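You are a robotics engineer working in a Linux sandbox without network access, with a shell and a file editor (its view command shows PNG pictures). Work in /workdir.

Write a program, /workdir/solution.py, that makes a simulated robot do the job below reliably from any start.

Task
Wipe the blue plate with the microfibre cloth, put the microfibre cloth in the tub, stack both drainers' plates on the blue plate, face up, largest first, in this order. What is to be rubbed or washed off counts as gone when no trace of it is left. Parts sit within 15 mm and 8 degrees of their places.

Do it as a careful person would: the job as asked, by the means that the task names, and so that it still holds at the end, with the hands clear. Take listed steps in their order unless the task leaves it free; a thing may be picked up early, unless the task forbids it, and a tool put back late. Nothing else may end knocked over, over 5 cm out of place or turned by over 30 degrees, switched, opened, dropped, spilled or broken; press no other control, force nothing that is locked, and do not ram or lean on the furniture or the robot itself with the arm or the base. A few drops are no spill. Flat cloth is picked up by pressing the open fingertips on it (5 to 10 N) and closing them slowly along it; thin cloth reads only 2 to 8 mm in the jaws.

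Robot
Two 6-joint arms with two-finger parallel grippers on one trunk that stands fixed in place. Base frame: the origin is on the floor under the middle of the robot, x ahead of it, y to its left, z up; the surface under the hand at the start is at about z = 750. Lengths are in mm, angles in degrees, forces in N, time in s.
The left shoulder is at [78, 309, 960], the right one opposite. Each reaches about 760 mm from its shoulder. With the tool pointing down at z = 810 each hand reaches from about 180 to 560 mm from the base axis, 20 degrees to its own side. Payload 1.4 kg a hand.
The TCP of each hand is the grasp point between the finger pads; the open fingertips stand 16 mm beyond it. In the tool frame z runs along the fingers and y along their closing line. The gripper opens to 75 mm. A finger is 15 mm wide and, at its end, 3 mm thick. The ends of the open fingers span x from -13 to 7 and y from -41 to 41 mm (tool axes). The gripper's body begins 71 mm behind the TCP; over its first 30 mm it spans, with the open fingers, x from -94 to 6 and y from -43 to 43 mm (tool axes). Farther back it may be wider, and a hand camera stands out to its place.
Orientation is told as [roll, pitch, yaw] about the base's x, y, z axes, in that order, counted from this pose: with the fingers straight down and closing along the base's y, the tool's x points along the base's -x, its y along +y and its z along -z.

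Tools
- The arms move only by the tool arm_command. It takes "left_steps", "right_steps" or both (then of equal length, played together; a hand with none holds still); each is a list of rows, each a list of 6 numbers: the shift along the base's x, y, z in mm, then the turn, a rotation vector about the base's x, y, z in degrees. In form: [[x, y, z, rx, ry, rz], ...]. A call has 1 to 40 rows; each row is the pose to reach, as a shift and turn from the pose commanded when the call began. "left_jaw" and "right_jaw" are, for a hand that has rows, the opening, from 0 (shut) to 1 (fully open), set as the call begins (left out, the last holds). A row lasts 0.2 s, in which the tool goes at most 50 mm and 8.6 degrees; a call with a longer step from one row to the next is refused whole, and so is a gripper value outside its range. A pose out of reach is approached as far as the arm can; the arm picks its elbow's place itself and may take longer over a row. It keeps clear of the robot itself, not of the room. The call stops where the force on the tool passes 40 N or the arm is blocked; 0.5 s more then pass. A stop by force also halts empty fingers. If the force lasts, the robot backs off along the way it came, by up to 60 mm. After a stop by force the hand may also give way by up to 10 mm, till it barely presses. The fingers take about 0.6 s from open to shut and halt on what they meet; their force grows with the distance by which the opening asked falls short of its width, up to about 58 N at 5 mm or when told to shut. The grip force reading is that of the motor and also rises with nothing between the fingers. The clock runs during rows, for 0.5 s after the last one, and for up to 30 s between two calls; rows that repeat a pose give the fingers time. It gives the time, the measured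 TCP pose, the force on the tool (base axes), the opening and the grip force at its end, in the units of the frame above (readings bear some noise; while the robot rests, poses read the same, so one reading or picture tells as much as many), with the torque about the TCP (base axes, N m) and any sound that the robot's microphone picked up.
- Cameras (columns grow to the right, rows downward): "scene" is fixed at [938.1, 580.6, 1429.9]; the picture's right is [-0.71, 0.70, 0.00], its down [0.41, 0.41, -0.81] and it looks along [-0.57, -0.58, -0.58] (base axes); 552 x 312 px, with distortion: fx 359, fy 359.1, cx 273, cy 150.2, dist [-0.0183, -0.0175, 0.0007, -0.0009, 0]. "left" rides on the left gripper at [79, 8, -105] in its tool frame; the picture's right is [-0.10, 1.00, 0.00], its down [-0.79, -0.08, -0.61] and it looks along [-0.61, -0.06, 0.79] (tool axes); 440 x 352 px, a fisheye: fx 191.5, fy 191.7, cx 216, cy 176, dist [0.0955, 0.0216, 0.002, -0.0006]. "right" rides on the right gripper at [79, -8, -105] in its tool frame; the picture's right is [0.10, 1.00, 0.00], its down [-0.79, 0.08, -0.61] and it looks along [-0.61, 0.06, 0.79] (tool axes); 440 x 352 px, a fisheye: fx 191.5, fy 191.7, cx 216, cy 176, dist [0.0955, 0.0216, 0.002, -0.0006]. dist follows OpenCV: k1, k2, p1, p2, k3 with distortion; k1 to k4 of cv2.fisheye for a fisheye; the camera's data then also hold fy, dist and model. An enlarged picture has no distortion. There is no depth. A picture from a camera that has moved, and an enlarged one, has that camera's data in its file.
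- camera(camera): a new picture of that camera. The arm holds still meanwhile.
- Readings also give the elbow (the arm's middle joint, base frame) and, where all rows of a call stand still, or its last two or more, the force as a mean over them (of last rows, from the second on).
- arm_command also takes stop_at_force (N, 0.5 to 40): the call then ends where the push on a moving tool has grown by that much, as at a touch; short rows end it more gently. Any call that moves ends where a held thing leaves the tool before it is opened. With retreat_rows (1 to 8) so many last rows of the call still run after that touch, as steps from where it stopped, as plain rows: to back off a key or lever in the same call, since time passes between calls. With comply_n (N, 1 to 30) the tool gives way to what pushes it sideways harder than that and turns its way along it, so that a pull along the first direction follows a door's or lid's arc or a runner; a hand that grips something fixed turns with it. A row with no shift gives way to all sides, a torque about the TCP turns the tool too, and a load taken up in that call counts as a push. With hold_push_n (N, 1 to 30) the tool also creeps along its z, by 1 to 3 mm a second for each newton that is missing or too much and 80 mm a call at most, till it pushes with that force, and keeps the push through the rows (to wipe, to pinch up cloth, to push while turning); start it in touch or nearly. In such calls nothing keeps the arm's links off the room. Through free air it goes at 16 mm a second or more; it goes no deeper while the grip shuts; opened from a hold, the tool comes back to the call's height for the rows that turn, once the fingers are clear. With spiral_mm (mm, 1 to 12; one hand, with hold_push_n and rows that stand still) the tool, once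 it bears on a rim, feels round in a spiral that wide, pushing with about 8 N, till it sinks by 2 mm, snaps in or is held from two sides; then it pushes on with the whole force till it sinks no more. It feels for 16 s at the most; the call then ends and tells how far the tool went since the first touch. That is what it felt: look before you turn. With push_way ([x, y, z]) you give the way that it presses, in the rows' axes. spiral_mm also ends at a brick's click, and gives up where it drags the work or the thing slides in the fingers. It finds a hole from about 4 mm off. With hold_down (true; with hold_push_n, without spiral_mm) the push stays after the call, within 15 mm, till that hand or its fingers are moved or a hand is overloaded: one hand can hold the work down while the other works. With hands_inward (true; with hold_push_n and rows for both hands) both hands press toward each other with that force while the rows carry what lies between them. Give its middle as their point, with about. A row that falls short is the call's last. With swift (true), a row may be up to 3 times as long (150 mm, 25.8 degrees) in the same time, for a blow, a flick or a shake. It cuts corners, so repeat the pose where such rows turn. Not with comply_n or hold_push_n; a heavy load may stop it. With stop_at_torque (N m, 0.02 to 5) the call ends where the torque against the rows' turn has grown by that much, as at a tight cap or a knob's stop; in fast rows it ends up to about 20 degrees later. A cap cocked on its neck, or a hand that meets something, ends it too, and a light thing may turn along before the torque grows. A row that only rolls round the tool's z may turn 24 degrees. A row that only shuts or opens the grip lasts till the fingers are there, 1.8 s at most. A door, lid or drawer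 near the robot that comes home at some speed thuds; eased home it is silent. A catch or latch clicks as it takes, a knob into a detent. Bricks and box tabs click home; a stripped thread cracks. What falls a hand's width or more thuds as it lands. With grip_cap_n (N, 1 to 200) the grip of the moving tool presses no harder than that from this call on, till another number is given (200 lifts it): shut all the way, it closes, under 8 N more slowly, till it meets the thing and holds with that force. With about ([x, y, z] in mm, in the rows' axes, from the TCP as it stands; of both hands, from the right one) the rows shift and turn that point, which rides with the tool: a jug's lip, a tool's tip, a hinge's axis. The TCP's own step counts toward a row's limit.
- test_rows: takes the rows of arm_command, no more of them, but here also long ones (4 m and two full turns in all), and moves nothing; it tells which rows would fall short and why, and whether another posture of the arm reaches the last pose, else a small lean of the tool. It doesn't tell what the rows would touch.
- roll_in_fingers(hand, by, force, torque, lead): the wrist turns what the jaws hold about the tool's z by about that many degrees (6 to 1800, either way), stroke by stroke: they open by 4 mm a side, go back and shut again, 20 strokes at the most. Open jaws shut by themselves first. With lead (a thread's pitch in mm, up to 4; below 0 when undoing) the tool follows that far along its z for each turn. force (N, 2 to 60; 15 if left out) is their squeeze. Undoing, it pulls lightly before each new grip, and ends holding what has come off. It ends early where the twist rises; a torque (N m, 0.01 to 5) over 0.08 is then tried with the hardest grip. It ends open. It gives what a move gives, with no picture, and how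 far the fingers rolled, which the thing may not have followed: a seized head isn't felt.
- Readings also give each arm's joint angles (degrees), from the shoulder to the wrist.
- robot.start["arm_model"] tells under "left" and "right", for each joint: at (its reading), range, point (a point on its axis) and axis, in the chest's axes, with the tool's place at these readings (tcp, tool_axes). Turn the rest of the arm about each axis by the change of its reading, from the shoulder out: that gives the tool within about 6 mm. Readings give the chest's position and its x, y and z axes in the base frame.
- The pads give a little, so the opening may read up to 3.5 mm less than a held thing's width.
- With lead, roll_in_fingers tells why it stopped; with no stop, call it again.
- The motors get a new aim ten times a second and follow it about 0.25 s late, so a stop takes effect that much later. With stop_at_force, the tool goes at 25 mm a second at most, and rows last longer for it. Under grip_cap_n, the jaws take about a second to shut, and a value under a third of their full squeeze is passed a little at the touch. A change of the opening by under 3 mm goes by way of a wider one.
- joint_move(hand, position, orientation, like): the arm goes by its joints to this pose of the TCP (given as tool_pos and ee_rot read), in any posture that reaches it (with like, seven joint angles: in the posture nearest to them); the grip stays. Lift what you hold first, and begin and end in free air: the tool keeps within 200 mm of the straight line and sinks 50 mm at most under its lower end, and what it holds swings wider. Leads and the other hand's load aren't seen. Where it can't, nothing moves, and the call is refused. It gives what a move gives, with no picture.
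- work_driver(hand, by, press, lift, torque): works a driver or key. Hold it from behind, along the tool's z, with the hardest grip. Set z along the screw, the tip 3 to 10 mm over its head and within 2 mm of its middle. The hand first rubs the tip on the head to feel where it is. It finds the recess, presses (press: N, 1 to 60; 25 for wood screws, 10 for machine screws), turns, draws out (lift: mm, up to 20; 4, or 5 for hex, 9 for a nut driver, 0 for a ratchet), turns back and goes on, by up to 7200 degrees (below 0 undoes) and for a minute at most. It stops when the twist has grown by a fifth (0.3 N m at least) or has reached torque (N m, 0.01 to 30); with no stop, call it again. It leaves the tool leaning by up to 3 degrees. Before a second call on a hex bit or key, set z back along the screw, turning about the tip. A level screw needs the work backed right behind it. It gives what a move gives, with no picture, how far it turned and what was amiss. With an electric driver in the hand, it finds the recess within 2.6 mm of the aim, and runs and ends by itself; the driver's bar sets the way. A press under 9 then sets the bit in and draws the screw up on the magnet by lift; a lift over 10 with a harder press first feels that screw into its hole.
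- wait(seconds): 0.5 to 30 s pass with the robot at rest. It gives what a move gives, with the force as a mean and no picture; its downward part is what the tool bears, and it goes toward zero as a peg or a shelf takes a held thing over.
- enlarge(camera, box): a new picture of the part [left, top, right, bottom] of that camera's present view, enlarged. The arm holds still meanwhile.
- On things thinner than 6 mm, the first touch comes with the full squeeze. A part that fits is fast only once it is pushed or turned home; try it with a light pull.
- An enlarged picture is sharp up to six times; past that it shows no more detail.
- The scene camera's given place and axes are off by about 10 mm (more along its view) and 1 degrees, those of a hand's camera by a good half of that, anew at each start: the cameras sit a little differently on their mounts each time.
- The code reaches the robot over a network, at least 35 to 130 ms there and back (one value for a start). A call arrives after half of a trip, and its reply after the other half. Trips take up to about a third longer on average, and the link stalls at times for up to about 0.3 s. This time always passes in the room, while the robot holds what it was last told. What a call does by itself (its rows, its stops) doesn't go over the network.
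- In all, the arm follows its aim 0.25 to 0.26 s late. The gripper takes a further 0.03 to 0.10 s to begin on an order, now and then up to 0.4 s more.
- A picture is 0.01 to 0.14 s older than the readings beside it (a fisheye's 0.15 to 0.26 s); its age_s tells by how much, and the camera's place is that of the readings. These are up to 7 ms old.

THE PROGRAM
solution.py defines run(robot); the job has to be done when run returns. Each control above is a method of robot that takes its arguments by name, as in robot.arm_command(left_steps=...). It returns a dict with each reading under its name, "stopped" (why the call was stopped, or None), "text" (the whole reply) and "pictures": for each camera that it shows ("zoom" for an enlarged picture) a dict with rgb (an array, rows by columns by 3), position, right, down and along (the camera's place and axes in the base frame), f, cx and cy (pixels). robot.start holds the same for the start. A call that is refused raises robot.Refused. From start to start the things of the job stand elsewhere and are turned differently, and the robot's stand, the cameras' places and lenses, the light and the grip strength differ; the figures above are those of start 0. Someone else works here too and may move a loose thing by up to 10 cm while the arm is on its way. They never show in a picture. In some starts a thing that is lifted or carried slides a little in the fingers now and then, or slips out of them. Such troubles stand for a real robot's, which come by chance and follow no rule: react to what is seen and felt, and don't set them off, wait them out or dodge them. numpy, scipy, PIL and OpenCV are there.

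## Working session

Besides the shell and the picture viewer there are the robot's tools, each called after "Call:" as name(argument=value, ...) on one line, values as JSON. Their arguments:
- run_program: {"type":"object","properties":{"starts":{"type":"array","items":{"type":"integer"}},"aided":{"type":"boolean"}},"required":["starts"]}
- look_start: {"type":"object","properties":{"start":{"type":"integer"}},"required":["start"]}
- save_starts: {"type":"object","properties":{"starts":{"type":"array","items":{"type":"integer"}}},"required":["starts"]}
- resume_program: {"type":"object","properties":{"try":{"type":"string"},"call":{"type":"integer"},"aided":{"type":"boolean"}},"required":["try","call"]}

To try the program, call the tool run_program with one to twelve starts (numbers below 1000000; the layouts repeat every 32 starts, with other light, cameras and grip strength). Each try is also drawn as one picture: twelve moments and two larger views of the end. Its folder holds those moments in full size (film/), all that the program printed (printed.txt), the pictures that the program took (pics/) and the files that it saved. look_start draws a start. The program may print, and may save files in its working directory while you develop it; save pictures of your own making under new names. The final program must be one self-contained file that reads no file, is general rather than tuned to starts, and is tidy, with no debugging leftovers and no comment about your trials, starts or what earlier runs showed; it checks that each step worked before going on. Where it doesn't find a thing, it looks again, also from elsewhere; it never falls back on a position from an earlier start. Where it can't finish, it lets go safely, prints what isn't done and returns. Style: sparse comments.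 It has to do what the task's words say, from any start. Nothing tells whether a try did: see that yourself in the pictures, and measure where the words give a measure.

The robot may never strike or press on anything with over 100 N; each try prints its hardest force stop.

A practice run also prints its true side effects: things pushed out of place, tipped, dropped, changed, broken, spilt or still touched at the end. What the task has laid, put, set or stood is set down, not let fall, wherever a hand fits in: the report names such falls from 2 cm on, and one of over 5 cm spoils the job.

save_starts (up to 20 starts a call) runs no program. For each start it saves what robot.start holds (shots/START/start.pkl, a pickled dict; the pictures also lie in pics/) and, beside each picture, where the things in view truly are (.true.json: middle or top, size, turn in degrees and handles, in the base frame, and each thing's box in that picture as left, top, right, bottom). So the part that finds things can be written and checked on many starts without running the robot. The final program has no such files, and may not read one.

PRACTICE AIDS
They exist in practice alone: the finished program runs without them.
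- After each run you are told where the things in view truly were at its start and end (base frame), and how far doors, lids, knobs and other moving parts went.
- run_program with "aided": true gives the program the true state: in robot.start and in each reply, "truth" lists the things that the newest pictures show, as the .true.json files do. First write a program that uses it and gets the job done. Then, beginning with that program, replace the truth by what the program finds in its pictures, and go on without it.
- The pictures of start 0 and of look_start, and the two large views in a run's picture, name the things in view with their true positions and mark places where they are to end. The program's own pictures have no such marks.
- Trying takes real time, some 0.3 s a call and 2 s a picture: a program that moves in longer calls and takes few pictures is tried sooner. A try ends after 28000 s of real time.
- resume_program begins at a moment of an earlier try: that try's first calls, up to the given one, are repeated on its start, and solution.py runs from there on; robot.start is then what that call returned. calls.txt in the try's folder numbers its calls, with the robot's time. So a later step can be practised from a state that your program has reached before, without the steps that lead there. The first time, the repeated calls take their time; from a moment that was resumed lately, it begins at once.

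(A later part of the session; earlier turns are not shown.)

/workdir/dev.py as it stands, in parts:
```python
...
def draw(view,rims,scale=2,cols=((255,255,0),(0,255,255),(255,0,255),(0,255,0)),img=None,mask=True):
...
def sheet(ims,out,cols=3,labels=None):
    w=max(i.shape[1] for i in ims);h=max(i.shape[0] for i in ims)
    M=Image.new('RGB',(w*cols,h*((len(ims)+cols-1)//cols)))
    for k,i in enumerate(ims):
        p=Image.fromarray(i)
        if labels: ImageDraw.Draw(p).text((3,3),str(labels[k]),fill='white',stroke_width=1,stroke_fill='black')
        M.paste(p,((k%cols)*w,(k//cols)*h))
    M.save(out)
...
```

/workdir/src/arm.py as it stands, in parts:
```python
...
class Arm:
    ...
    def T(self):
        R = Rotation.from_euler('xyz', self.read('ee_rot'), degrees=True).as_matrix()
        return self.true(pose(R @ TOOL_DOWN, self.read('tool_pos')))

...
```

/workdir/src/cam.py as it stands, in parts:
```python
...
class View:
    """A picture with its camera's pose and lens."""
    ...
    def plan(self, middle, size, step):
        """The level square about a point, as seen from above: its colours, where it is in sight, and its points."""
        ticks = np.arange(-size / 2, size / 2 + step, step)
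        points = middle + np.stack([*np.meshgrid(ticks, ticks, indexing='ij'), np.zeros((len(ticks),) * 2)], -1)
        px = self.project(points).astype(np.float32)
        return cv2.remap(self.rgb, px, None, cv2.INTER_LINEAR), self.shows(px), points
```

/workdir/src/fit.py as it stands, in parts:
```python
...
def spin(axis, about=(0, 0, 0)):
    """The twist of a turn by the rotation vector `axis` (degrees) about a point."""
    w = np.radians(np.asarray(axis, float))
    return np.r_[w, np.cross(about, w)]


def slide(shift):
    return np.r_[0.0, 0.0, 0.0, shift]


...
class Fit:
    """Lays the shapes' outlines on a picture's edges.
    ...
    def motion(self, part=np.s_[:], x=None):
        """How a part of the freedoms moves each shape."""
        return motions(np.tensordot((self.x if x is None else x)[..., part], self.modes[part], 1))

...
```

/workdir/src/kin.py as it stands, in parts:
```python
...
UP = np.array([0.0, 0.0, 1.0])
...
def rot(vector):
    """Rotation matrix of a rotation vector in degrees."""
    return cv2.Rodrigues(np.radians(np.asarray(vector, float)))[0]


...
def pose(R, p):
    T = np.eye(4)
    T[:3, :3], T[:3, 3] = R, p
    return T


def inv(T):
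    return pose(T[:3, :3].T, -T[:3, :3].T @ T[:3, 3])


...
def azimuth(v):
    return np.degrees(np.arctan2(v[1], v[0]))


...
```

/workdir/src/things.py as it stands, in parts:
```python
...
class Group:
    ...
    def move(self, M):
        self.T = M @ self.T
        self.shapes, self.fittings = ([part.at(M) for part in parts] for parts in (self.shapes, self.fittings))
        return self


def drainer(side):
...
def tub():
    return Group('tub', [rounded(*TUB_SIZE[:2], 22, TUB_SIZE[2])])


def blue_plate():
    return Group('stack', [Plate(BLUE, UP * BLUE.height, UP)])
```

Call:
run_program(starts=[2,9,11,14,16,18,23,24,27,30,31,33], aided=true)

```text
start 2: the program ran to its end; ended at 5 s after 6 calls; force stops 0; side effects: none; picture: runs/009_start2/film.png
truly, at the start (base frame, mm): microfibre cloth middle [577.0, -221.0, 767.0], its own corners [[468.0, -188.0, 756.0], [576.0, -224.0, 753.0], [626.0, -263.0, 753.0], [579.0, -225.0, 791.0]], 31% lying open; blue plate middle [440.0, 10.0, 765.0], turned -90.0 degrees; cloth tub top [585.0, 250.0, 754.0], turned -90.0 degrees; enamel plate middle [380.0, 412.0, 848.0], turned -67.0 degrees; enamel plate middle [325.0, -402.0, 848.0], turned 112.0 degrees; snack plate middle [379.0, 360.0, 833.0], turned -67.0 degrees; snack plate middle [378.0, 316.0, 833.0], turned -67.0 degrees; snack plate middle [330.0, -350.0, 833.0], turned 115.0 degrees; cake plate middle [376.0, 265.0, 819.0], turned -67.0 degrees; cake plate middle [331.0, -299.0, 819.0], turned 112.0 degrees; sambal dish middle [375.0, 215.0, 803.0], turned -67.0 degrees; sambal dish middle [334.0, -249.0, 803.0], turned 111.0 degrees; plate drainer middle [377.0, 308.0, 828.0], turned -92.0 degrees; plate drainer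 middle [331.0, -299.0, 828.0], turned 87.0 degrees; tub middle [585.0, 250.0, 772.0], turned -90.0 degrees
truly, at the end (base frame, mm): microfibre cloth middle [577.0, -221.0, 767.0], its own corners [[468.0, -188.0, 756.0], [576.0, -224.0, 753.0], [626.0, -263.0, 753.0], [579.0, -225.0, 791.0]], 31% lying open; blue plate middle [440.0, 10.0, 765.0], turned -90.0 degrees; cloth tub top [585.0, 250.0, 754.0], turned -90.0 degrees; enamel plate middle [380.0, 412.0, 848.0], turned -67.0 degrees; enamel plate middle [325.0, -402.0, 848.0], turned 112.0 degrees; snack plate middle [379.0, 360.0, 833.0], turned -67.0 degrees; snack plate middle [378.0, 316.0, 833.0], turned -67.0 degrees; snack plate middle [330.0, -350.0, 833.0], turned 115.0 degrees; cake plate middle [376.0, 265.0, 819.0], turned -67.0 degrees; cake plate middle [331.0, -299.0, 819.0], turned 112.0 degrees; sambal dish middle [375.0, 215.0, 803.0], turned -67.0 degrees; sambal dish middle [334.0, -249.0, 803.0], turned 111.0 degrees; plate drainer middle [331.0, -299.0, 828.0], turned 87.0 degrees; plate drainer middle [377.0, 308.0, 828.0], turned -92.0 degrees; tub middle [585.0, 250.0, 772.0], turned -90.0 degrees

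start 9: the program ran to its end; ended at 6 s after 6 calls; force stops 0; side effects: none; picture: runs/009_start9/film.png
truly, at the start (base frame, mm): microfibre cloth middle [627.0, -171.0, 767.0], its own corners [[518.0, -138.0, 756.0], [626.0, -174.0, 753.0], [676.0, -213.0, 753.0], [629.0, -175.0, 791.0]], 31% lying open; blue plate middle [490.0, 60.0, 765.0], turned -90.0 degrees; cloth tub top [635.0, 300.0, 754.0], turned -90.0 degrees; enamel plate middle [396.0, 466.0, 848.0], turned -64.0 degrees; enamel plate middle [427.0, -346.0, 848.0], turned 109.0 degrees; snack plate middle [397.0, 414.0, 833.0], turned -64.0 degrees; snack plate middle [397.0, 370.0, 833.0], turned -64.0 degrees; snack plate middle [433.0, -295.0, 833.0], turned 109.0 degrees; cake plate middle [398.0, 318.0, 819.0], turned -64.0 degrees; cake plate middle [438.0, -244.0, 819.0], turned 109.0 degrees; sambal dish middle [398.0, 268.0, 803.0], turned -65.0 degrees; sambal dish middle [443.0, -194.0, 803.0], turned 109.0 degrees; checked towel middle [394.0, -548.0, 777.0], its own corners [[384.0, -530.0, 751.0], [414.0, -643.0, 773.0], [366.0, -554.0, 800.0], [413.0, -418.0, 751.0]], 17% lying open; plate drainer middle [397.0, 362.0, 828.0], turned -89.0 degrees; plate drainer middle [438.0, -243.0, 828.0], turned 84.0 degrees
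truly, at the end (base frame, mm): microfibre cloth middle [627.0, -171.0, 767.0], its own corners [[518.0, -138.0, 756.0], [626.0, -174.0, 753.0], [676.0, -213.0, 753.0], [629.0, -175.0, 791.0]], 31% lying open; blue plate middle [490.0, 60.0, 765.0], turned -90.0 degrees; cloth tub top [635.0, 300.0, 754.0], turned -90.0 degrees; enamel plate middle [396.0, 466.0, 848.0], turned -64.0 degrees; enamel plate middle [427.0, -346.0, 848.0], turned 109.0 degrees; snack plate middle [397.0, 414.0, 833.0], turned -64.0 degrees; snack plate middle [397.0, 370.0, 833.0], turned -64.0 degrees; snack plate middle [433.0, -295.0, 833.0], turned 109.0 degrees; cake plate middle [398.0, 318.0, 819.0], turned -64.0 degrees; cake plate middle [438.0, -244.0, 819.0], turned 109.0 degrees; sambal dish middle [398.0, 268.0, 803.0], turned -65.0 degrees; sambal dish middle [443.0, -194.0, 803.0], turned 109.0 degrees; plate drainer middle [438.0, -243.0, 828.0], turned 84.0 degrees; plate drainer middle [397.0, 362.0, 828.0], turned -89.0 degrees; checked towel middle [394.0, -548.0, 777.0], its own corners [[384.0, -530.0, 751.0], [414.0, -643.0, 773.0], [366.0, -554.0, 800.0], [413.0, -418.0, 751.0]], 17% lying open

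start 11: the program ran to its end; ended at 9 s after 8 calls; force stops 0; side effects: none; picture: runs/009_start11/film.png
truly, at the start (base frame, mm): microfibre cloth middle [577.0, -221.0, 767.0], its own corners [[469.0, -188.0, 756.0], [576.0, -223.0, 753.0], [626.0, -263.0, 753.0], [579.0, -225.0, 791.0]], 31% lying open; blue plate middle [440.0, 10.0, 765.0], turned -90.0 degrees; cloth tub top [585.0, 250.0, 754.0], turned -90.0 degrees; enamel plate middle [358.0, 415.0, 849.0], turned -60.0 degrees; enamel plate middle [360.0, -397.0, 848.0], turned 114.0 degrees; snack plate middle [362.0, 363.0, 833.0], turned -69.0 degrees; snack plate middle [360.0, 319.0, 833.0], turned -68.0 degrees; snack plate middle [361.0, -346.0, 833.0], turned 114.0 degrees; cake plate middle [357.0, 267.0, 819.0], turned -68.0 degrees; cake plate middle [359.0, -294.0, 819.0], turned 109.0 degrees; sambal dish middle [354.0, 217.0, 803.0], turned -68.0 degrees; sambal dish middle [362.0, -244.0, 803.0], turned 114.0 degrees; plate drainer middle [361.0, -294.0, 828.0], turned 89.0 degrees; hanging loop middle [617.0, -289.0, 753.0]; plate drainer middle [359.0, 311.0, 828.0], turned -93.0 degrees; checked towel middle [344.0, -598.0, 777.0], its own corners [[334.0, -580.0, 751.0], [364.0, -693.0, 773.0], [316.0, -604.0, 800.0], [364.0, -468.0, 751.0]], 17% lying open
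truly, at the end (base frame, mm): microfibre cloth middle [577.0, -221.0, 767.0], its own corners [[469.0, -188.0, 756.0], [576.0, -223.0, 753.0], [626.0, -263.0, 753.0], [579.0, -225.0, 791.0]], 31% lying open; blue plate middle [440.0, 10.0, 765.0], turned -90.0 degrees; cloth tub top [585.0, 250.0, 754.0], turned -90.0 degrees; enamel plate middle [358.0, 415.0, 849.0], turned -60.0 degrees; enamel plate middle [360.0, -397.0, 848.0], turned 114.0 degrees; snack plate middle [362.0, 363.0, 833.0], turned -69.0 degrees; snack plate middle [360.0, 319.0, 833.0], turned -68.0 degrees; snack plate middle [361.0, -346.0, 833.0], turned 114.0 degrees; cake plate middle [357.0, 267.0, 819.0], turned -68.0 degrees; cake plate middle [359.0, -294.0, 819.0], turned 109.0 degrees; sambal dish middle [354.0, 217.0, 803.0], turned -68.0 degrees; sambal dish middle [362.0, -244.0, 803.0], turned 114.0 degrees; plate drainer middle [361.0, -294.0, 828.0], turned 89.0 degrees; plate drainer middle [359.0, 311.0, 828.0], turned -93.0 degrees; tub middle [585.0, 250.0, 772.0], turned -90.0 degrees; checked towel middle [344.0, -598.0, 777.0], its own corners [[334.0, -580.0, 751.0], [364.0, -693.0, 773.0], [316.0, -604.0, 800.0], [364.0, -468.0, 751.0]], 17% lying open

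start 14: the program ran to its end; ended at 5 s after 6 calls; force stops 0; side effects: none; picture: runs/009_start14/film.png
truly, at the start (base frame, mm): microfibre cloth middle [627.0, -171.0, 767.0], its own corners [[518.0, -138.0, 756.0], [626.0, -174.0, 753.0], [676.0, -213.0, 753.0], [629.0, -175.0, 791.0]], 31% lying open; blue plate middle [490.0, 60.0, 765.0], turned -90.0 degrees; cloth tub top [635.0, 300.0, 754.0], turned -90.0 degrees; enamel plate middle [440.0, 463.0, 848.0], turned -65.0 degrees; enamel plate middle [400.0, -342.0, 848.0], turned 108.0 degrees; snack plate middle [440.0, 411.0, 833.0], turned -65.0 degrees; snack plate middle [440.0, 367.0, 833.0], turned -65.0 degrees; snack plate middle [406.0, -291.0, 833.0], turned 108.0 degrees; cake plate middle [440.0, 316.0, 819.0], turned -65.0 degrees; cake plate middle [412.0, -240.0, 819.0], turned 108.0 degrees; sambal dish middle [440.0, 266.0, 803.0], turned -65.0 degrees; sambal dish middle [418.0, -190.0, 803.0], turned 108.0 degrees; plate drainer middle [440.0, 359.0, 828.0], turned -90.0 degrees; checked towel middle [394.0, -548.0, 777.0], its own corners [[384.0, -530.0, 751.0], [414.0, -643.0, 773.0], [366.0, -554.0, 800.0], [413.0, -418.0, 751.0]], 17% lying open; plate drainer middle [412.0, -240.0, 828.0], turned 83.0 degrees; tub middle [635.0, 300.0, 772.0], turned -90.0 degrees
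truly, at the end (base frame, mm): microfibre cloth middle [627.0, -171.0, 767.0], its own corners [[518.0, -138.0, 756.0], [626.0, -174.0, 753.0], [676.0, -213.0, 753.0], [629.0, -175.0, 791.0]], 31% lying open; blue plate middle [490.0, 60.0, 765.0], turned -90.0 degrees; cloth tub top [635.0, 300.0, 754.0], turned -90.0 degrees; enamel plate middle [440.0, 463.0, 848.0], turned -65.0 degrees; enamel plate middle [400.0, -342.0, 848.0], turned 108.0 degrees; snack plate middle [440.0, 411.0, 833.0], turned -65.0 degrees; snack plate middle [440.0, 367.0, 833.0], turned -65.0 degrees; snack plate middle [406.0, -291.0, 833.0], turned 108.0 degrees; cake plate middle [440.0, 316.0, 819.0], turned -65.0 degrees; cake plate middle [412.0, -240.0, 819.0], turned 108.0 degrees; sambal dish middle [440.0, 266.0, 803.0], turned -65.0 degrees; sambal dish middle [418.0, -190.0, 803.0], turned 108.0 degrees; plate drainer middle [412.0, -240.0, 828.0], turned 83.0 degrees; plate drainer middle [440.0, 359.0, 828.0], turned -90.0 degrees; checked towel middle [394.0, -548.0, 777.0], its own corners [[384.0, -530.0, 751.0], [414.0, -643.0, 773.0], [366.0, -554.0, 800.0], [413.0, -418.0, 751.0]], 17% lying open; tub middle [635.0, 300.0, 772.0], turned -90.0 degrees

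start 16: the program ran to its end; ended at 5 s after 6 calls; force stops 0; side effects: none; picture: runs/009_start16/film.png
truly, at the start (base frame, mm): microfibre cloth middle [627.0, -321.0, 767.0], its own corners [[518.0, -288.0, 756.0], [626.0, -324.0, 753.0], [676.0, -363.0, 753.0], [629.0, -325.0, 791.0]], 31% lying open; blue plate middle [490.0, -90.0, 765.0], turned -90.0 degrees; cloth tub top [635.0, 150.0, 754.0], turned -90.0 degrees; enamel plate middle [440.0, 313.0, 848.0], turned -65.0 degrees; enamel plate middle [428.0, -502.0, 848.0], turned 120.0 degrees; snack plate middle [440.0, 261.0, 833.0], turned -65.0 degrees; snack plate middle [440.0, 217.0, 833.0], turned -65.0 degrees; snack plate middle [423.0, -450.0, 833.0], turned 120.0 degrees; cake plate middle [440.0, 166.0, 819.0], turned -65.0 degrees; cake plate middle [419.0, -399.0, 819.0], turned 120.0 degrees; sambal dish middle [440.0, 116.0, 803.0], turned -65.0 degrees; sambal dish middle [414.0, -349.0, 803.0], turned 120.0 degrees; plate drainer middle [419.0, -398.0, 828.0], turned 95.0 degrees; plate drainer middle [440.0, 209.0, 828.0], turned -90.0 degrees; hanging loop middle [667.0, -389.0, 753.0]
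truly, at the end (base frame, mm): microfibre cloth middle [627.0, -321.0, 767.0], its own corners [[518.0, -288.0, 756.0], [626.0, -324.0, 753.0], [676.0, -363.0, 753.0], [629.0, -325.0, 791.0]], 31% lying open; blue plate middle [490.0, -90.0, 765.0], turned -90.0 degrees; cloth tub top [635.0, 150.0, 754.0], turned -90.0 degrees; enamel plate middle [440.0, 313.0, 848.0], turned -65.0 degrees; enamel plate middle [428.0, -502.0, 848.0], turned 120.0 degrees; snack plate middle [440.0, 261.0, 833.0], turned -65.0 degrees; snack plate middle [440.0, 217.0, 833.0], turned -65.0 degrees; snack plate middle [423.0, -450.0, 833.0], turned 120.0 degrees; cake plate middle [440.0, 166.0, 819.0], turned -65.0 degrees; cake plate middle [419.0, -399.0, 819.0], turned 120.0 degrees; sambal dish middle [440.0, 116.0, 803.0], turned -65.0 degrees; sambal dish middle [414.0, -349.0, 803.0], turned 120.0 degrees; plate drainer middle [440.0, 209.0, 828.0], turned -90.0 degrees; plate drainer middle [419.0, -398.0, 828.0], turned 95.0 degrees; tub middle [635.0, 150.0, 772.0], turned -90.0 degrees

start 18: the program ran to its end; ended at 6 s after 6 calls; force stops 0; side effects: none; picture: runs/009_start18/film.png
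truly, at the start (base frame, mm): microfibre cloth middle [627.0, -221.0, 767.0], its own corners [[518.0, -188.0, 756.0], [626.0, -224.0, 753.0], [676.0, -263.0, 753.0], [629.0, -225.0, 791.0]], 31% lying open; blue plate middle [490.0, 10.0, 765.0], turned -90.0 degrees; cloth tub top [635.0, 250.0, 754.0], turned -90.0 degrees; enamel plate middle [393.0, 418.0, 848.0], turned -60.0 degrees; enamel plate middle [419.0, -403.0, 848.0], turned 107.0 degrees; snack plate middle [397.0, 367.0, 833.0], turned -60.0 degrees; snack plate middle [402.0, 323.0, 833.0], turned -60.0 degrees; snack plate middle [426.0, -352.0, 833.0], turned 107.0 degrees; cake plate middle [406.0, 272.0, 819.0], turned -60.0 degrees; cake plate middle [433.0, -301.0, 819.0], turned 107.0 degrees; sambal dish middle [411.0, 222.0, 803.0], turned -60.0 degrees; sambal dish middle [440.0, -251.0, 803.0], turned 107.0 degrees; checked towel middle [394.0, -598.0, 777.0], its own corners [[384.0, -580.0, 751.0], [414.0, -693.0, 773.0], [366.0, -604.0, 800.0], [413.0, -468.0, 751.0]], 17% lying open; plate drainer middle [402.0, 315.0, 828.0], turned -85.0 degrees; plate drainer middle [433.0, -301.0, 828.0], turned 82.0 degrees
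truly, at the end (base frame, mm): microfibre cloth middle [627.0, -221.0, 767.0], its own corners [[518.0, -188.0, 756.0], [626.0, -224.0, 753.0], [676.0, -263.0, 753.0], [629.0, -225.0, 791.0]], 31% lying open; blue plate middle [490.0, 10.0, 765.0], turned -90.0 degrees; cloth tub top [635.0, 250.0, 754.0], turned -90.0 degrees; enamel plate middle [393.0, 418.0, 848.0], turned -60.0 degrees; enamel plate middle [419.0, -403.0, 848.0], turned 107.0 degrees; snack plate middle [397.0, 367.0, 833.0], turned -60.0 degrees; snack plate middle [402.0, 323.0, 833.0], turned -60.0 degrees; snack plate middle [426.0, -352.0, 833.0], turned 107.0 degrees; cake plate middle [406.0, 272.0, 819.0], turned -60.0 degrees; cake plate middle [433.0, -301.0, 819.0], turned 107.0 degrees; sambal dish middle [411.0, 222.0, 803.0], turned -60.0 degrees; sambal dish middle [440.0, -251.0, 803.0], turned 107.0 degrees; plate drainer middle [402.0, 315.0, 828.0], turned -85.0 degrees; plate drainer middle [433.0, -301.0, 828.0], turned 82.0 degrees; tub middle [635.0, 250.0, 772.0], turned -90.0 degrees

start 23: the program ran to its end; ended at 5 s after 6 calls; force stops 0; side effects: none; picture: runs/009_start23/film.png
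truly, at the start (base frame, mm): microfibre cloth middle [577.0, -271.0, 767.0], its own corners [[469.0, -238.0, 756.0], [576.0, -273.0, 753.0], [626.0, -313.0, 753.0], [579.0, -275.0, 791.0]], 31% lying open; blue plate middle [440.0, -40.0, 765.0], turned -90.0 degrees; cloth tub top [585.0, 200.0, 754.0], turned -90.0 degrees; enamel plate middle [390.0, 363.0, 848.0], turned -65.0 degrees; enamel plate middle [352.0, -444.0, 848.0], turned 114.0 degrees; snack plate middle [390.0, 311.0, 833.0], turned -65.0 degrees; snack plate middle [390.0, 267.0, 833.0], turned -65.0 degrees; snack plate middle [353.0, -392.0, 833.0], turned 114.0 degrees; cake plate middle [390.0, 216.0, 819.0], turned -65.0 degrees; cake plate middle [354.0, -341.0, 819.0], turned 114.0 degrees; sambal dish middle [390.0, 166.0, 803.0], turned -65.0 degrees; sambal dish middle [355.0, -291.0, 803.0], turned 113.0 degrees; plate drainer middle [354.0, -340.0, 828.0], turned 89.0 degrees; plate drainer middle [390.0, 260.0, 828.0], turned -90.0 degrees
truly, at the end (base frame, mm): microfibre cloth middle [577.0, -271.0, 767.0], its own corners [[469.0, -238.0, 756.0], [576.0, -273.0, 753.0], [626.0, -313.0, 753.0], [579.0, -275.0, 791.0]], 31% lying open; blue plate middle [440.0, -40.0, 765.0], turned -90.0 degrees; cloth tub top [585.0, 200.0, 754.0], turned -90.0 degrees; enamel plate middle [390.0, 363.0, 848.0], turned -65.0 degrees; enamel plate middle [352.0, -444.0, 848.0], turned 114.0 degrees; snack plate middle [390.0, 311.0, 833.0], turned -65.0 degrees; snack plate middle [390.0, 267.0, 833.0], turned -65.0 degrees; snack plate middle [353.0, -392.0, 833.0], turned 114.0 degrees; cake plate middle [390.0, 216.0, 819.0], turned -65.0 degrees; cake plate middle [354.0, -341.0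, 819.0], turned 114.0 degrees; sambal dish middle [390.0, 166.0, 803.0], turned -65.0 degrees; sambal dish middle [355.0, -291.0, 803.0], turned 113.0 degrees; plate drainer middle [390.0, 260.0, 828.0], turned -90.0 degrees; plate drainer middle [354.0, -340.0, 828.0], turned 89.0 degrees; tub middle [585.0, 200.0, 772.0], turned -90.0 degrees

start 24: the program ran to its end; ended at 5 s after 6 calls; force stops 0; side effects: none; picture: runs/009_start24/film.png
truly, at the start (base frame, mm): microfibre cloth middle [577.0, -171.0, 767.0], its own corners [[468.0, -138.0, 756.0], [576.0, -174.0, 753.0], [626.0, -213.0, 753.0], [579.0, -175.0, 791.0]], 31% lying open; blue plate middle [440.0, 60.0, 765.0], turned -90.0 degrees; cloth tub top [585.0, 300.0, 754.0], turned -90.0 degrees; enamel plate middle [369.0, 466.0, 848.0], turned -63.0 degrees; enamel plate middle [387.0, -348.0, 848.0], turned 113.0 degrees; snack plate middle [371.0, 414.0, 833.0], turned -63.0 degrees; snack plate middle [373.0, 370.0, 833.0], turned -63.0 degrees; snack plate middle [389.0, -296.0, 833.0], turned 113.0 degrees; cake plate middle [374.0, 319.0, 819.0], turned -63.0 degrees; cake plate middle [391.0, -244.0, 819.0], turned 113.0 degrees; sambal dish middle [376.0, 269.0, 803.0], turned -63.0 degrees; sambal dish middle [392.0, -194.0, 803.0], turned 113.0 degrees; checked towel middle [344.0, -548.0, 777.0], its own corners [[334.0, -530.0, 751.0], [364.0, -643.0, 773.0], [316.0, -554.0, 800.0], [363.0, -418.0, 751.0]], 17% lying open; plate drainer middle [373.0, 362.0, 828.0], turned -88.0 degrees; plate drainer middle [391.0, -244.0, 828.0], turned 88.0 degrees; tub middle [585.0, 300.0, 772.0], turned -90.0 degrees
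truly, at the end (base frame, mm): microfibre cloth middle [577.0, -171.0, 767.0], its own corners [[468.0, -138.0, 756.0], [576.0, -174.0, 753.0], [626.0, -213.0, 753.0], [579.0, -175.0, 791.0]], 31% lying open; blue plate middle [440.0, 60.0, 765.0], turned -90.0 degrees; cloth tub top [585.0, 300.0, 754.0], turned -90.0 degrees; enamel plate middle [369.0, 466.0, 848.0], turned -63.0 degrees; enamel plate middle [387.0, -348.0, 848.0], turned 113.0 degrees; snack plate middle [371.0, 414.0, 833.0], turned -63.0 degrees; snack plate middle [373.0, 370.0, 833.0], turned -63.0 degrees; snack plate middle [389.0, -296.0, 833.0], turned 113.0 degrees; cake plate middle [374.0, 319.0, 819.0], turned -63.0 degrees; cake plate middle [391.0, -244.0, 819.0], turned 113.0 degrees; sambal dish middle [376.0, 269.0, 803.0], turned -63.0 degrees; sambal dish middle [392.0, -194.0, 803.0], turned 113.0 degrees; plate drainer middle [391.0, -244.0, 828.0], turned 88.0 degrees; plate drainer middle [373.0, 362.0, 828.0], turned -88.0 degrees; tub middle [585.0, 300.0, 772.0], turned -90.0 degrees; checked towel middle [344.0, -548.0, 777.0], its own corners [[334.0, -530.0, 751.0], [364.0, -643.0, 773.0], [316.0, -554.0, 800.0], [363.0, -418.0, 751.0]], 17% lying open

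start 27: the program ran to its end; ended at 5 s after 6 calls; force stops 0; side effects: none; picture: runs/009_start27/film.png
truly, at the start (base frame, mm): microfibre cloth middle [627.0, -321.0, 767.0], its own corners [[518.0, -288.0, 756.0], [626.0, -324.0, 753.0], [676.0, -363.0, 753.0], [629.0, -325.0, 791.0]], 31% lying open; blue plate middle [490.0, -90.0, 765.0], turned -90.0 degrees; cloth tub top [635.0, 150.0, 754.0], turned -90.0 degrees; enamel plate middle [440.0, 313.0, 848.0], turned -65.0 degrees; enamel plate middle [444.0, -499.0, 848.0], turned 118.0 degrees; snack plate middle [440.0, 261.0, 833.0], turned -65.0 degrees; snack plate middle [440.0, 217.0, 833.0], turned -65.0 degrees; snack plate middle [440.0, -447.0, 833.0], turned 118.0 degrees; cake plate middle [440.0, 166.0, 819.0], turned -65.0 degrees; cake plate middle [437.0, -396.0, 819.0], turned 118.0 degrees; sambal dish middle [440.0, 116.0, 803.0], turned -65.0 degrees; sambal dish middle [434.0, -346.0, 803.0], turned 118.0 degrees; plate drainer middle [437.0, -396.0, 828.0], turned 94.0 degrees; checked towel middle [394.0, -698.0, 777.0], its own corners [[384.0, -680.0, 751.0], [414.0, -793.0, 773.0], [366.0, -704.0, 800.0], [413.0, -568.0, 751.0]], 17% lying open; plate drainer middle [440.0, 209.0, 828.0], turned -90.0 degrees
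truly, at the end (base frame, mm): microfibre cloth middle [627.0, -321.0, 767.0], its own corners [[518.0, -288.0, 756.0], [626.0, -324.0, 753.0], [676.0, -363.0, 753.0], [629.0, -325.0, 791.0]], 31% lying open; blue plate middle [490.0, -90.0, 765.0], turned -90.0 degrees; cloth tub top [635.0, 150.0, 754.0], turned -90.0 degrees; enamel plate middle [440.0, 313.0, 848.0], turned -65.0 degrees; enamel plate middle [444.0, -499.0, 848.0], turned 118.0 degrees; snack plate middle [440.0, 261.0, 833.0], turned -65.0 degrees; snack plate middle [440.0, 217.0, 833.0], turned -65.0 degrees; snack plate middle [440.0, -447.0, 833.0], turned 118.0 degrees; cake plate middle [440.0, 166.0, 819.0], turned -65.0 degrees; cake plate middle [437.0, -396.0, 819.0], turned 118.0 degrees; sambal dish middle [440.0, 116.0, 803.0], turned -65.0 degrees; sambal dish middle [434.0, -346.0, 803.0], turned 118.0 degrees; plate drainer middle [440.0, 209.0, 828.0], turned -90.0 degrees; plate drainer middle [437.0, -396.0, 828.0], turned 94.0 degrees; tub middle [635.0, 150.0, 772.0], turned -90.0 degrees

start 30: the program ran to its end; ended at 5 s after 6 calls; force stops 0; side effects: none; picture: runs/009_start30/film.png
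truly, at the start (base frame, mm): microfibre cloth middle [577.0, -321.0, 768.0], its own corners [[470.0, -291.0, 765.0], [576.0, -324.0, 753.0], [626.0, -363.0, 753.0], [579.0, -324.0, 791.0]], 31% lying open; blue plate middle [440.0, -90.0, 765.0], turned -90.0 degrees; cloth tub top [585.0, 150.0, 754.0], turned -90.0 degrees; enamel plate middle [390.0, 313.0, 848.0], turned -65.0 degrees; enamel plate middle [400.0, -506.0, 848.0], turned 112.0 degrees; snack plate middle [390.0, 261.0, 833.0], turned -65.0 degrees; snack plate middle [390.0, 217.0, 833.0], turned -65.0 degrees; snack plate middle [402.0, -454.0, 833.0], turned 112.0 degrees; cake plate middle [390.0, 166.0, 819.0], turned -65.0 degrees; cake plate middle [404.0, -402.0, 819.0], turned 112.0 degrees; sambal dish middle [390.0, 116.0, 803.0], turned -65.0 degrees; sambal dish middle [407.0, -352.0, 803.0], turned 112.0 degrees; plate drainer middle [404.0, -402.0, 828.0], turned 87.0 degrees; plate drainer middle [390.0, 209.0, 828.0], turned -90.0 degrees
truly, at the end (base frame, mm): microfibre cloth middle [577.0, -321.0, 768.0], its own corners [[470.0, -291.0, 765.0], [576.0, -324.0, 753.0], [626.0, -363.0, 753.0], [579.0, -324.0, 791.0]], 31% lying open; blue plate middle [440.0, -90.0, 765.0], turned -90.0 degrees; cloth tub top [585.0, 150.0, 754.0], turned -90.0 degrees; enamel plate middle [390.0, 313.0, 848.0], turned -65.0 degrees; enamel plate middle [400.0, -506.0, 848.0], turned 112.0 degrees; snack plate middle [390.0, 261.0, 833.0], turned -65.0 degrees; snack plate middle [390.0, 217.0, 833.0], turned -65.0 degrees; snack plate middle [402.0, -454.0, 833.0], turned 112.0 degrees; cake plate middle [390.0, 166.0, 819.0], turned -65.0 degrees; cake plate middle [404.0, -402.0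, 819.0], turned 112.0 degrees; sambal dish middle [390.0, 116.0, 803.0], turned -65.0 degrees; sambal dish middle [407.0, -352.0, 803.0], turned 112.0 degrees; plate drainer middle [390.0, 209.0, 828.0], turned -90.0 degrees; plate drainer middle [404.0, -402.0, 828.0], turned 87.0 degrees; tub middle [585.0, 150.0, 772.0], turned -90.0 degrees

start 31: the program ran to its end; ended at 5 s after 6 calls; force stops 0; side effects: none; picture: runs/009_start31/film.png
truly, at the start (base frame, mm): microfibre cloth middle [577.0, -221.0, 767.0], its own corners [[468.0, -188.0, 756.0], [576.0, -224.0, 753.0], [626.0, -263.0, 753.0], [579.0, -225.0, 791.0]], 31% lying open; blue plate middle [440.0, 10.0, 765.0], turned -90.0 degrees; cloth tub top [585.0, 250.0, 754.0], turned -90.0 degrees; enamel plate middle [375.0, 416.0, 848.0], turned -65.0 degrees; enamel plate middle [402.0, -392.0, 848.0], turned 119.0 degrees; snack plate middle [375.0, 365.0, 833.0], turned -65.0 degrees; snack plate middle [375.0, 321.0, 833.0], turned -65.0 degrees; snack plate middle [398.0, -341.0, 833.0], turned 119.0 degrees; cake plate middle [375.0, 269.0, 819.0], turned -65.0 degrees; cake plate middle [394.0, -289.0, 819.0], turned 119.0 degrees; sambal dish middle [376.0, 219.0, 803.0], turned -65.0 degrees; sambal dish middle [390.0, -240.0, 803.0], turned 119.0 degrees; checked towel middle [344.0, -598.0, 777.0], its own corners [[334.0, -580.0, 751.0], [364.0, -693.0, 773.0], [316.0, -604.0, 800.0], [363.0, -468.0, 751.0]], 17% lying open; plate drainer middle [375.0, 313.0, 828.0], turned -90.0 degrees; plate drainer middle [394.0, -289.0, 828.0], turned 95.0 degrees; tub middle [585.0, 250.0, 772.0], turned -90.0 degrees
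truly, at the end (base frame, mm): microfibre cloth middle [577.0, -221.0, 767.0], its own corners [[468.0, -188.0, 756.0], [576.0, -224.0, 753.0], [626.0, -263.0, 753.0], [579.0, -225.0, 791.0]], 31% lying open; blue plate middle [440.0, 10.0, 765.0], turned -90.0 degrees; cloth tub top [585.0, 250.0, 754.0], turned -90.0 degrees; enamel plate middle [375.0, 416.0, 848.0], turned -65.0 degrees; enamel plate middle [402.0, -392.0, 848.0], turned 119.0 degrees; snack plate middle [375.0, 365.0, 833.0], turned -65.0 degrees; snack plate middle [375.0, 321.0, 833.0], turned -65.0 degrees; snack plate middle [398.0, -341.0, 833.0], turned 119.0 degrees; cake plate middle [375.0, 269.0, 819.0], turned -65.0 degrees; cake plate middle [394.0, -289.0, 819.0], turned 119.0 degrees; sambal dish middle [376.0, 219.0, 803.0], turned -65.0 degrees; sambal dish middle [390.0, -240.0, 803.0], turned 119.0 degrees; plate drainer middle [375.0, 313.0, 828.0], turned -90.0 degrees; plate drainer middle [394.0, -289.0, 828.0], turned 95.0 degrees; tub middle [585.0, 250.0, 772.0], turned -90.0 degrees; hanging loop middle [617.0, -289.0, 753.0]

start 33: the program ran to its end; ended at 5 s after 6 calls; force stops 0; side effects: none; picture: runs/009_start33/film.png
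truly, at the start (base frame, mm): microfibre cloth middle [577.0, -271.0, 767.0], its own corners [[469.0, -238.0, 756.0], [576.0, -273.0, 753.0], [626.0, -313.0, 753.0], [579.0, -275.0, 791.0]], 31% lying open; blue plate middle [440.0, -40.0, 765.0], turned -90.0 degrees; cloth tub top [585.0, 200.0, 754.0], turned -90.0 degrees; enamel plate middle [365.0, 369.0, 849.0], turned -65.0 degrees; enamel plate middle [344.0, -455.0, 848.0], turned 108.0 degrees; snack plate middle [366.0, 317.0, 833.0], turned -59.0 degrees; snack plate middle [371.0, 273.0, 833.0], turned -59.0 degrees; snack plate middle [350.0, -404.0, 833.0], turned 108.0 degrees; cake plate middle [376.0, 222.0, 819.0], turned -59.0 degrees; cake plate middle [356.0, -353.0, 819.0], turned 108.0 degrees; sambal dish middle [381.0, 172.0, 803.0], turned -59.0 degrees; sambal dish middle [361.0, -303.0, 803.0], turned 108.0 degrees; plate drainer middle [356.0, -352.0, 828.0], turned 83.0 degrees; plate drainer middle [372.0, 265.0, 828.0], turned -84.0 degrees; checked towel middle [344.0, -648.0, 777.0], its own corners [[334.0, -630.0, 751.0], [364.0, -743.0, 773.0], [316.0, -654.0, 800.0], [364.0, -518.0, 751.0]], 17% lying open; tub middle [585.0, 200.0, 772.0], turned -90.0 degrees
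truly, at the end (base frame, mm): microfibre cloth middle [577.0, -271.0, 767.0], its own corners [[469.0, -238.0, 756.0], [576.0, -273.0, 753.0], [626.0, -313.0, 753.0], [579.0, -275.0, 791.0]], 31% lying open; blue plate middle [440.0, -40.0, 765.0], turned -90.0 degrees; cloth tub top [585.0, 200.0, 754.0], turned -90.0 degrees; enamel plate middle [365.0, 369.0, 849.0], turned -65.0 degrees; enamel plate middle [344.0, -455.0, 848.0], turned 108.0 degrees; snack plate middle [366.0, 317.0, 833.0], turned -59.0 degrees; snack plate middle [371.0, 273.0, 833.0], turned -59.0 degrees; snack plate middle [350.0, -404.0, 833.0], turned 108.0 degrees; cake plate middle [376.0, 222.0, 819.0], turned -59.0 degrees; cake plate middle [356.0, -353.0, 819.0], turned 108.0 degrees; sambal dish middle [381.0, 172.0, 803.0], turned -59.0 degrees; sambal dish middle [361.0, -303.0, 803.0], turned 108.0 degrees; plate drainer middle [372.0, 265.0, 828.0], turned -84.0 degrees; plate drainer middle [356.0, -352.0, 828.0], turned 83.0 degrees; tub middle [585.0, 200.0, 772.0], turned -90.0 degrees
```

```bash
ls /workdir/runs
```

```text
004_start0
005_start0
006_start0
007_start0
008_start0
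008_start9
009_start11
009_start14
009_start16
009_start18
009_start2
009_start23
009_start24
009_start27
009_start30
009_start31
009_start33
009_start9
```

```bash
cd /workdir && cat > sv.py <<'E'
from dev import *
def surveys(pat='runs/009_*'):
    for r in sorted(glob.glob(pat)):
        d=pickle.load(open(r+'/survey.pkl','rb'))
        for s in('left','right'):
            v=View.__new__(View); v.__dict__=d[s][0]; yield r[10:],s,v,d['truth'],d[s]
if __name__=='__main__':
    ims=[];lab=[]
    for r,s,v,tr,e in surveys():
        print(r,s,e[1],e[3][:3,3],end=' | ')
        if r[-2:] in('11','16','t9','30'): ims.append(draw(v,[],1.0)); lab.append(r+s)
    sheet(ims,'pics/a.png',4,lab)
E
python3 sv.py
```

```text
tart11 left True [  85.     9.7 -110.6] | tart11 right True [  88.    -3.3 -116.1] | tart14 left True [  82.1    3.7 -107.4] | tart14 right True [  77.1   -3.1 -103.2] | tart16 left True [ 78.6   0.4 -96.3] | tart16 right True [  87.3   -7.2 -108.9] | tart18 left True [  86.4    5.  -116.9] | tart18 right True [  87.1   -7.8 -109.8] | tart2 left True [  88.2    5.7 -112.3] | tart2 right True [  76.4   -4.9 -109.7] | tart23 left True [  81.5    9.5 -110.5] | tart23 right True [  76.4   -9.8 -100.3] | tart24 left True [  90.6    8.7 -103.3] | tart24 right True [ 76.4  -4.3 -98.2] | tart27 left True [  71.5   10.4 -103.4] | tart27 right True [  78.5   -6.6 -100.3] | tart30 left True [  83.9   11.6 -111.7] | tart30 right True [  83.2   -3.3 -106.1] | tart31 left True [  80.1    6.5 -115.5] | tart31 right True [  79.    -9.1 -102.3] | tart33 left True [ 77.5  13.8 -96.9] | tart33 right True [  71.4    3.2 -100.4] | tart9 left True [  83.8    2.6 -104.9] | tart9 right True [  82.5   -8.6 -113.7] | 
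```

View /workdir/pics/a.png

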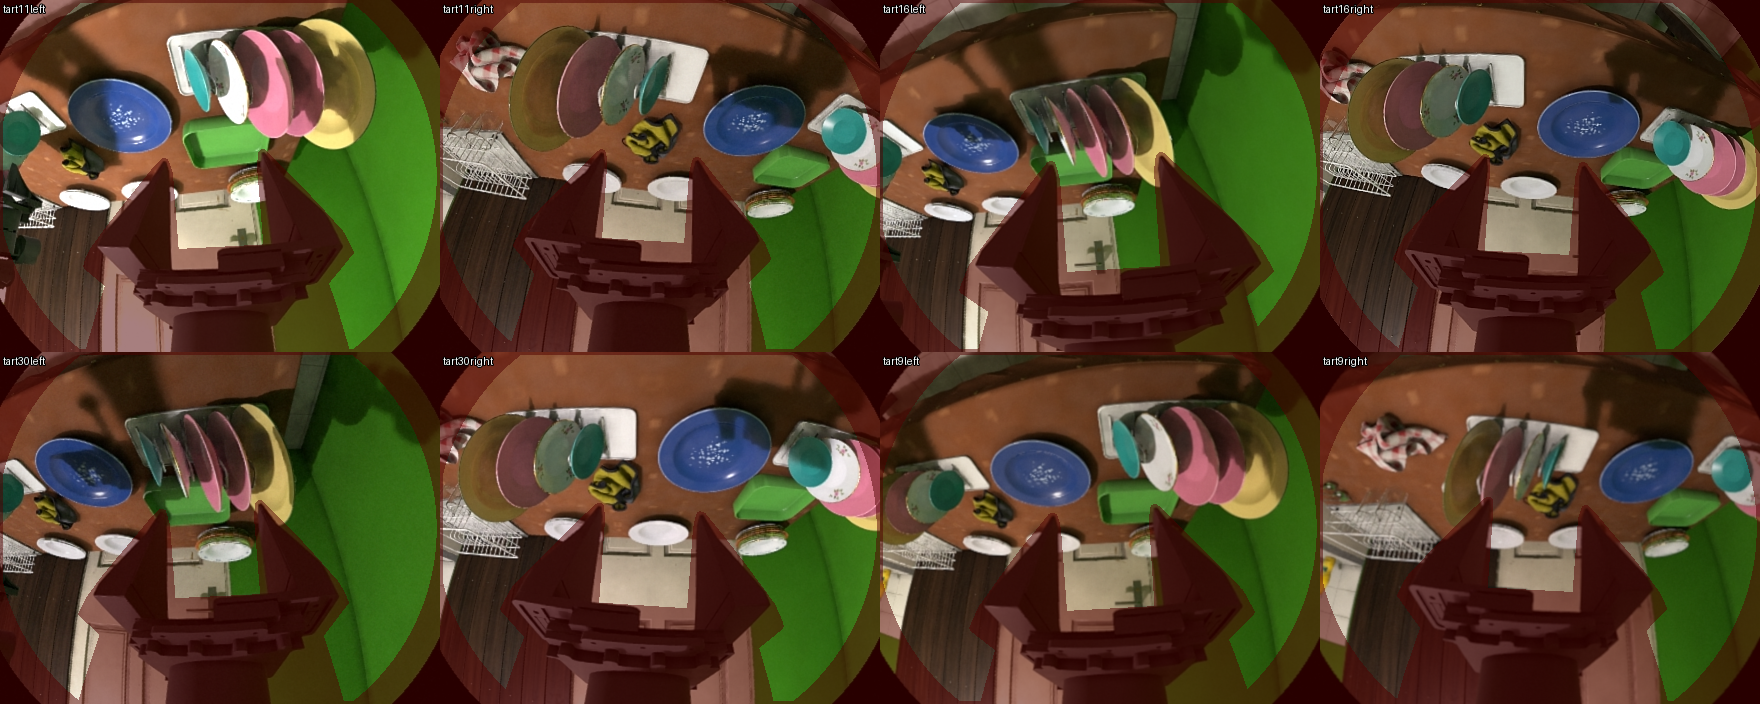

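```bash
cd /workdir && cat > t5.py <<'E'
from sv import *
ims=[];lab=[]
for r,s,v,tr,e in surveys():
    if s=='left' and r[-2:] in('11','16','t9','30'):
        b=[t for t in tr if t['name']=='blue plate'][0]['centre']
        rgb,seen,P=v.plan(np.array([500,b[1]+300,750.]),900,2); rgb[~seen]//=3
        im=np.ascontiguousarray(rgb[::-1,::-1])
        for y in (500,600,700): cv2.line(im,(int((750-y)/2),0),(int((750-y)/2),450),(255,255,255),1)
        ims.append(im); lab.append(r)
sheet(ims,'pics/a.png',4,lab)
E
python3 t5.py
```

```text
(no output)
```

View /workdir/pics/a.png

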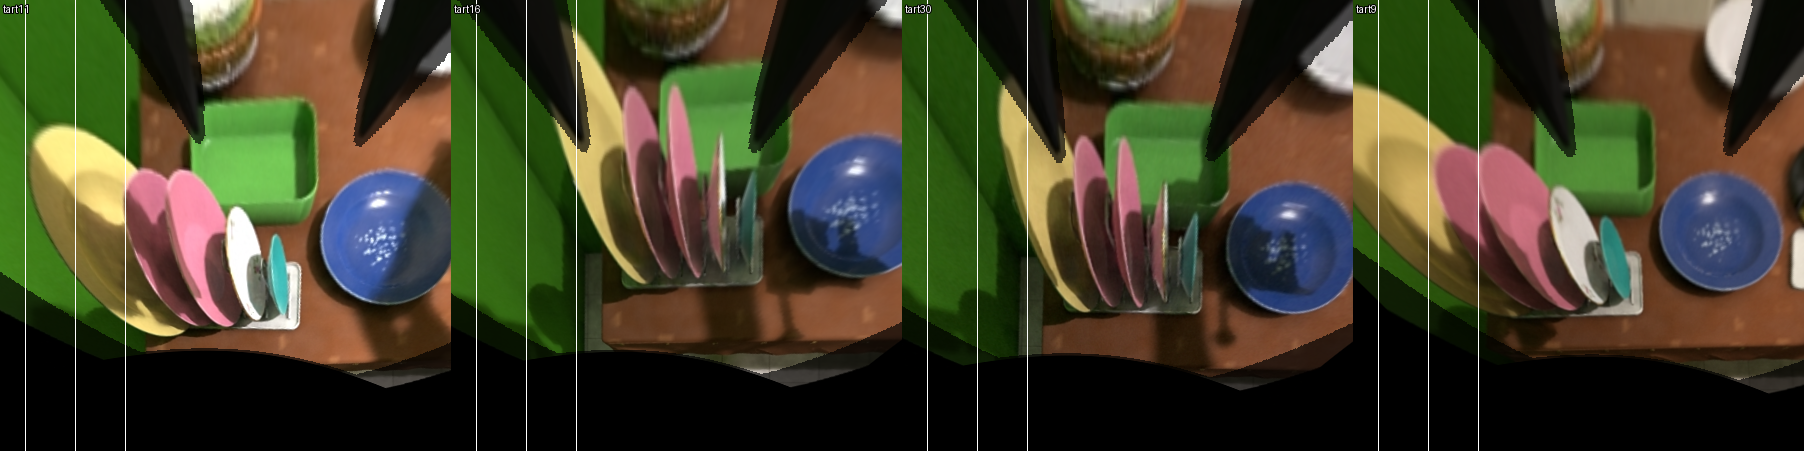

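```bash
cd /workdir && cat > t6.py <<'E'
from sv import *
def wide(v,g,turn,shift,sx,yaw,screens=(),tries=9000):
    eye=v.T[:3,3]
    fr=[(spin(turn*e,eye),None) for e in np.eye(3)]+[(slide(shift*e),None) for e in np.eye(3)]
    fr+=[(slide(sx*e),None) for e in np.eye(3)[:2]]+[(spin(yaw*UP,g.middle),None)]
    F=Fit(v,g.shapes,fr,screens,tries)
    cam=F.motion(np.s_[:6])[0]; g.move(inv(cam)@F.motion()[0]); return F,cam
for r,s,v,tr,e in surveys():
    sg=1 if s=='right' else -1; t0=time.time()
    tb=np.array([t for t in tr if t['name']=='blue plate'][0]['centre'])
    b=blue_plate().move(pose(np.eye(3),[470,0,750])); F,cam=wide(v,b,2,6,70,0.01); v.T=inv(cam)@v.T
    out='%s %5s blue %.2f %s'%(r,s,F.score,(b.middle-tb)[:2])
    d=drainer(s).move(pose(rot(UP*90*sg),[390,-310*sg,750])); F,cam=wide(v,d,1.5,5,60,8)
    td=[t for t in tr if t['name']=='plate drainer' and t['yaw']*sg>0][0]
    out+=' rack %.2f %s %s %.1f'%(F.score,F.found,(d.middle-td['centre'])[:2],azimuth(d.T[:3,0])-td['yaw'])
    if s=='left':
        g=tub().move(pose(np.eye(3),[610,230,750])); F,cam=wide(v,g,1.5,5,60,8,d.shapes)
        out+=' tub %.2f %s %.1f'%(F.score,(g.middle-tb)[:2]-[145,240],azimuth(g.T[:3,0]))
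    print(out,'%.1fs'%(time.time()-t0))
E
python3 t6.py
```

```text
tart11  left blue 0.88 [6.  5.4] rack 0.80 [0.5 0.8 0.8 0.8 0.8] [-4.5  4.6] 1.7 tub 0.78 [-0.9  7.2] 1.1 1.0s
tart11 right blue 0.89 [ 6.3 -7.6] rack 0.79 [0.9 0.8 0.8 0.7] [-1.9  1.2] -2.2 0.7s
tart14  left blue 0.89 [5.8 9.6] rack 0.87 [0.9 0.8 0.8 0.8 0.9] [-5.2  6.9] 1.7 tub 0.72 [-13.7  11.2] 2.3 0.9s
tart14 right blue 0.88 [-34.5  13.9] rack 0.69 [0.7 0.7 0.8 0.6] [-4.8 15.9] 5.0 0.6s
tart16  left blue 0.86 [-3.   1.2] rack 0.75 [0.8 0.8 0.9 0.7 0.7] [-1.5  7. ] -1.1 tub 0.70 [1.7 7.4] -1.1 0.9s
tart16 right blue 0.89 [ 3.8 -8.5] rack 0.84 [0.8 0.9 0.8 0.9] [-1.1 -2.9] -2.7 0.6s
tart18  left blue 0.90 [-3.  -2.3] rack 0.85 [0.9 0.8 0.8 0.8 0.8] [ 2.5 -1.7] -1.4 tub 0.77 [-7.2 -4.5] -0.4 0.9s
tart18 right blue 0.89 [-15.3   7.4] rack 0.75 [0.7 0.8 0.8 0.7] [10.  14.7] 3.8 0.6s
tart2  left blue 0.90 [-9.7 -5.4] rack 0.84 [0.9 0.8 0.8 0.9 0.8] [ 4.3 -4.1] -2.8 tub 0.77 [ -4.8 -11.4] -2.7 0.8s
tart2 right blue 0.88 [ 3.8 -7.9] rack 0.80 [0.8 0.9 0.7 0.8] [ 7.6 -7.7] 0.3 0.6s
tart23  left blue 0.85 [-0.2  2.1] rack 0.79 [0.9 0.8 0.8 0.9 0.6] [-1.7  3.7] 0.0 tub 0.71 [1.3 5.8] 0.1 0.9s
tart23 right blue 0.89 [-6.5  2.8] rack 0.84 [0.8 0.9 0.8 0.8] [ 5.4 -0.7] 2.4 0.6s
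tart24  left blue 0.89 [-0.2 -0.6] rack 0.86 [0.9 0.8 0.8 0.9 0.9] [-1.1 -3.9] -0.8 tub 0.78 [-1.4 -3.8] -0.0 0.9s
tart24 right blue 0.89 [ 6.7 -7.5] rack 0.75 [0.9 0.8 0.8 0.6] [ 0.2 -5.5] -1.2 0.6s
tart27  left blue 0.89 [0.2 1.2] rack 0.71 [0.7 0.7 0.8 0.6 0.6] [-0.3  5.4] -1.1 tub 0.64 [-5.3  6. ] -1.0 0.9s
tart27 right blue 0.88 [  4.5 -11.9] rack 0.84 [0.9 0.9 0.8 0.8] [-10.  -10.1] -3.2 0.7s
tart30  left blue 0.89 [-1.6  2.7] rack 0.73 [0.7 0.8 0.9 0.6 0.6] [1.1 6.6] -1.6 tub 0.69 [9.4 4.6] -0.4 0.9s
tart30 right blue 0.89 [-6.7  4.8] rack 0.82 [0.8 0.8 0.8 0.8] [16.7  3.9] 4.6 0.7s
tart31  left blue 0.90 [5.5 6.1] rack 0.87 [0.9 0.8 0.8 0.9 0.8] [0.8 4.8] 0.6 tub 0.79 [-0.4  7. ] 0.4 0.9s
tart31 right blue 0.87 [-4.8 -3.7] rack 0.71 [0.8 0.9 0.7 0.6] [ 7.7 -6. ] 2.0 0.7s
tart33  left blue 0.87 [-2.8 -3.1] rack 0.80 [0.8 0.8 0.8 0.8 0.8] [ 3.9 -0.4] -2.6 tub 0.80 [-1.8 -2.3] -1.6 0.9s
tart33 right blue 0.89 [ 1.6 -4.9] rack 0.82 [0.8 0.9 0.8 0.8] [-0.9 -4.2] 0.4 0.6s
tart9  left blue 0.89 [5.  6.9] rack 0.88 [0.9 0.8 0.8 0.8 0.9] [1.7 3.6] -0.0 tub 0.79 [2.9 6. ] 0.7 0.9s
tart9 right blue 0.89 [-15.8   2. ] rack 0.67 [0.8 0.7 0.8 0.5] [5.6 3.5] 3.4 0.7s
```

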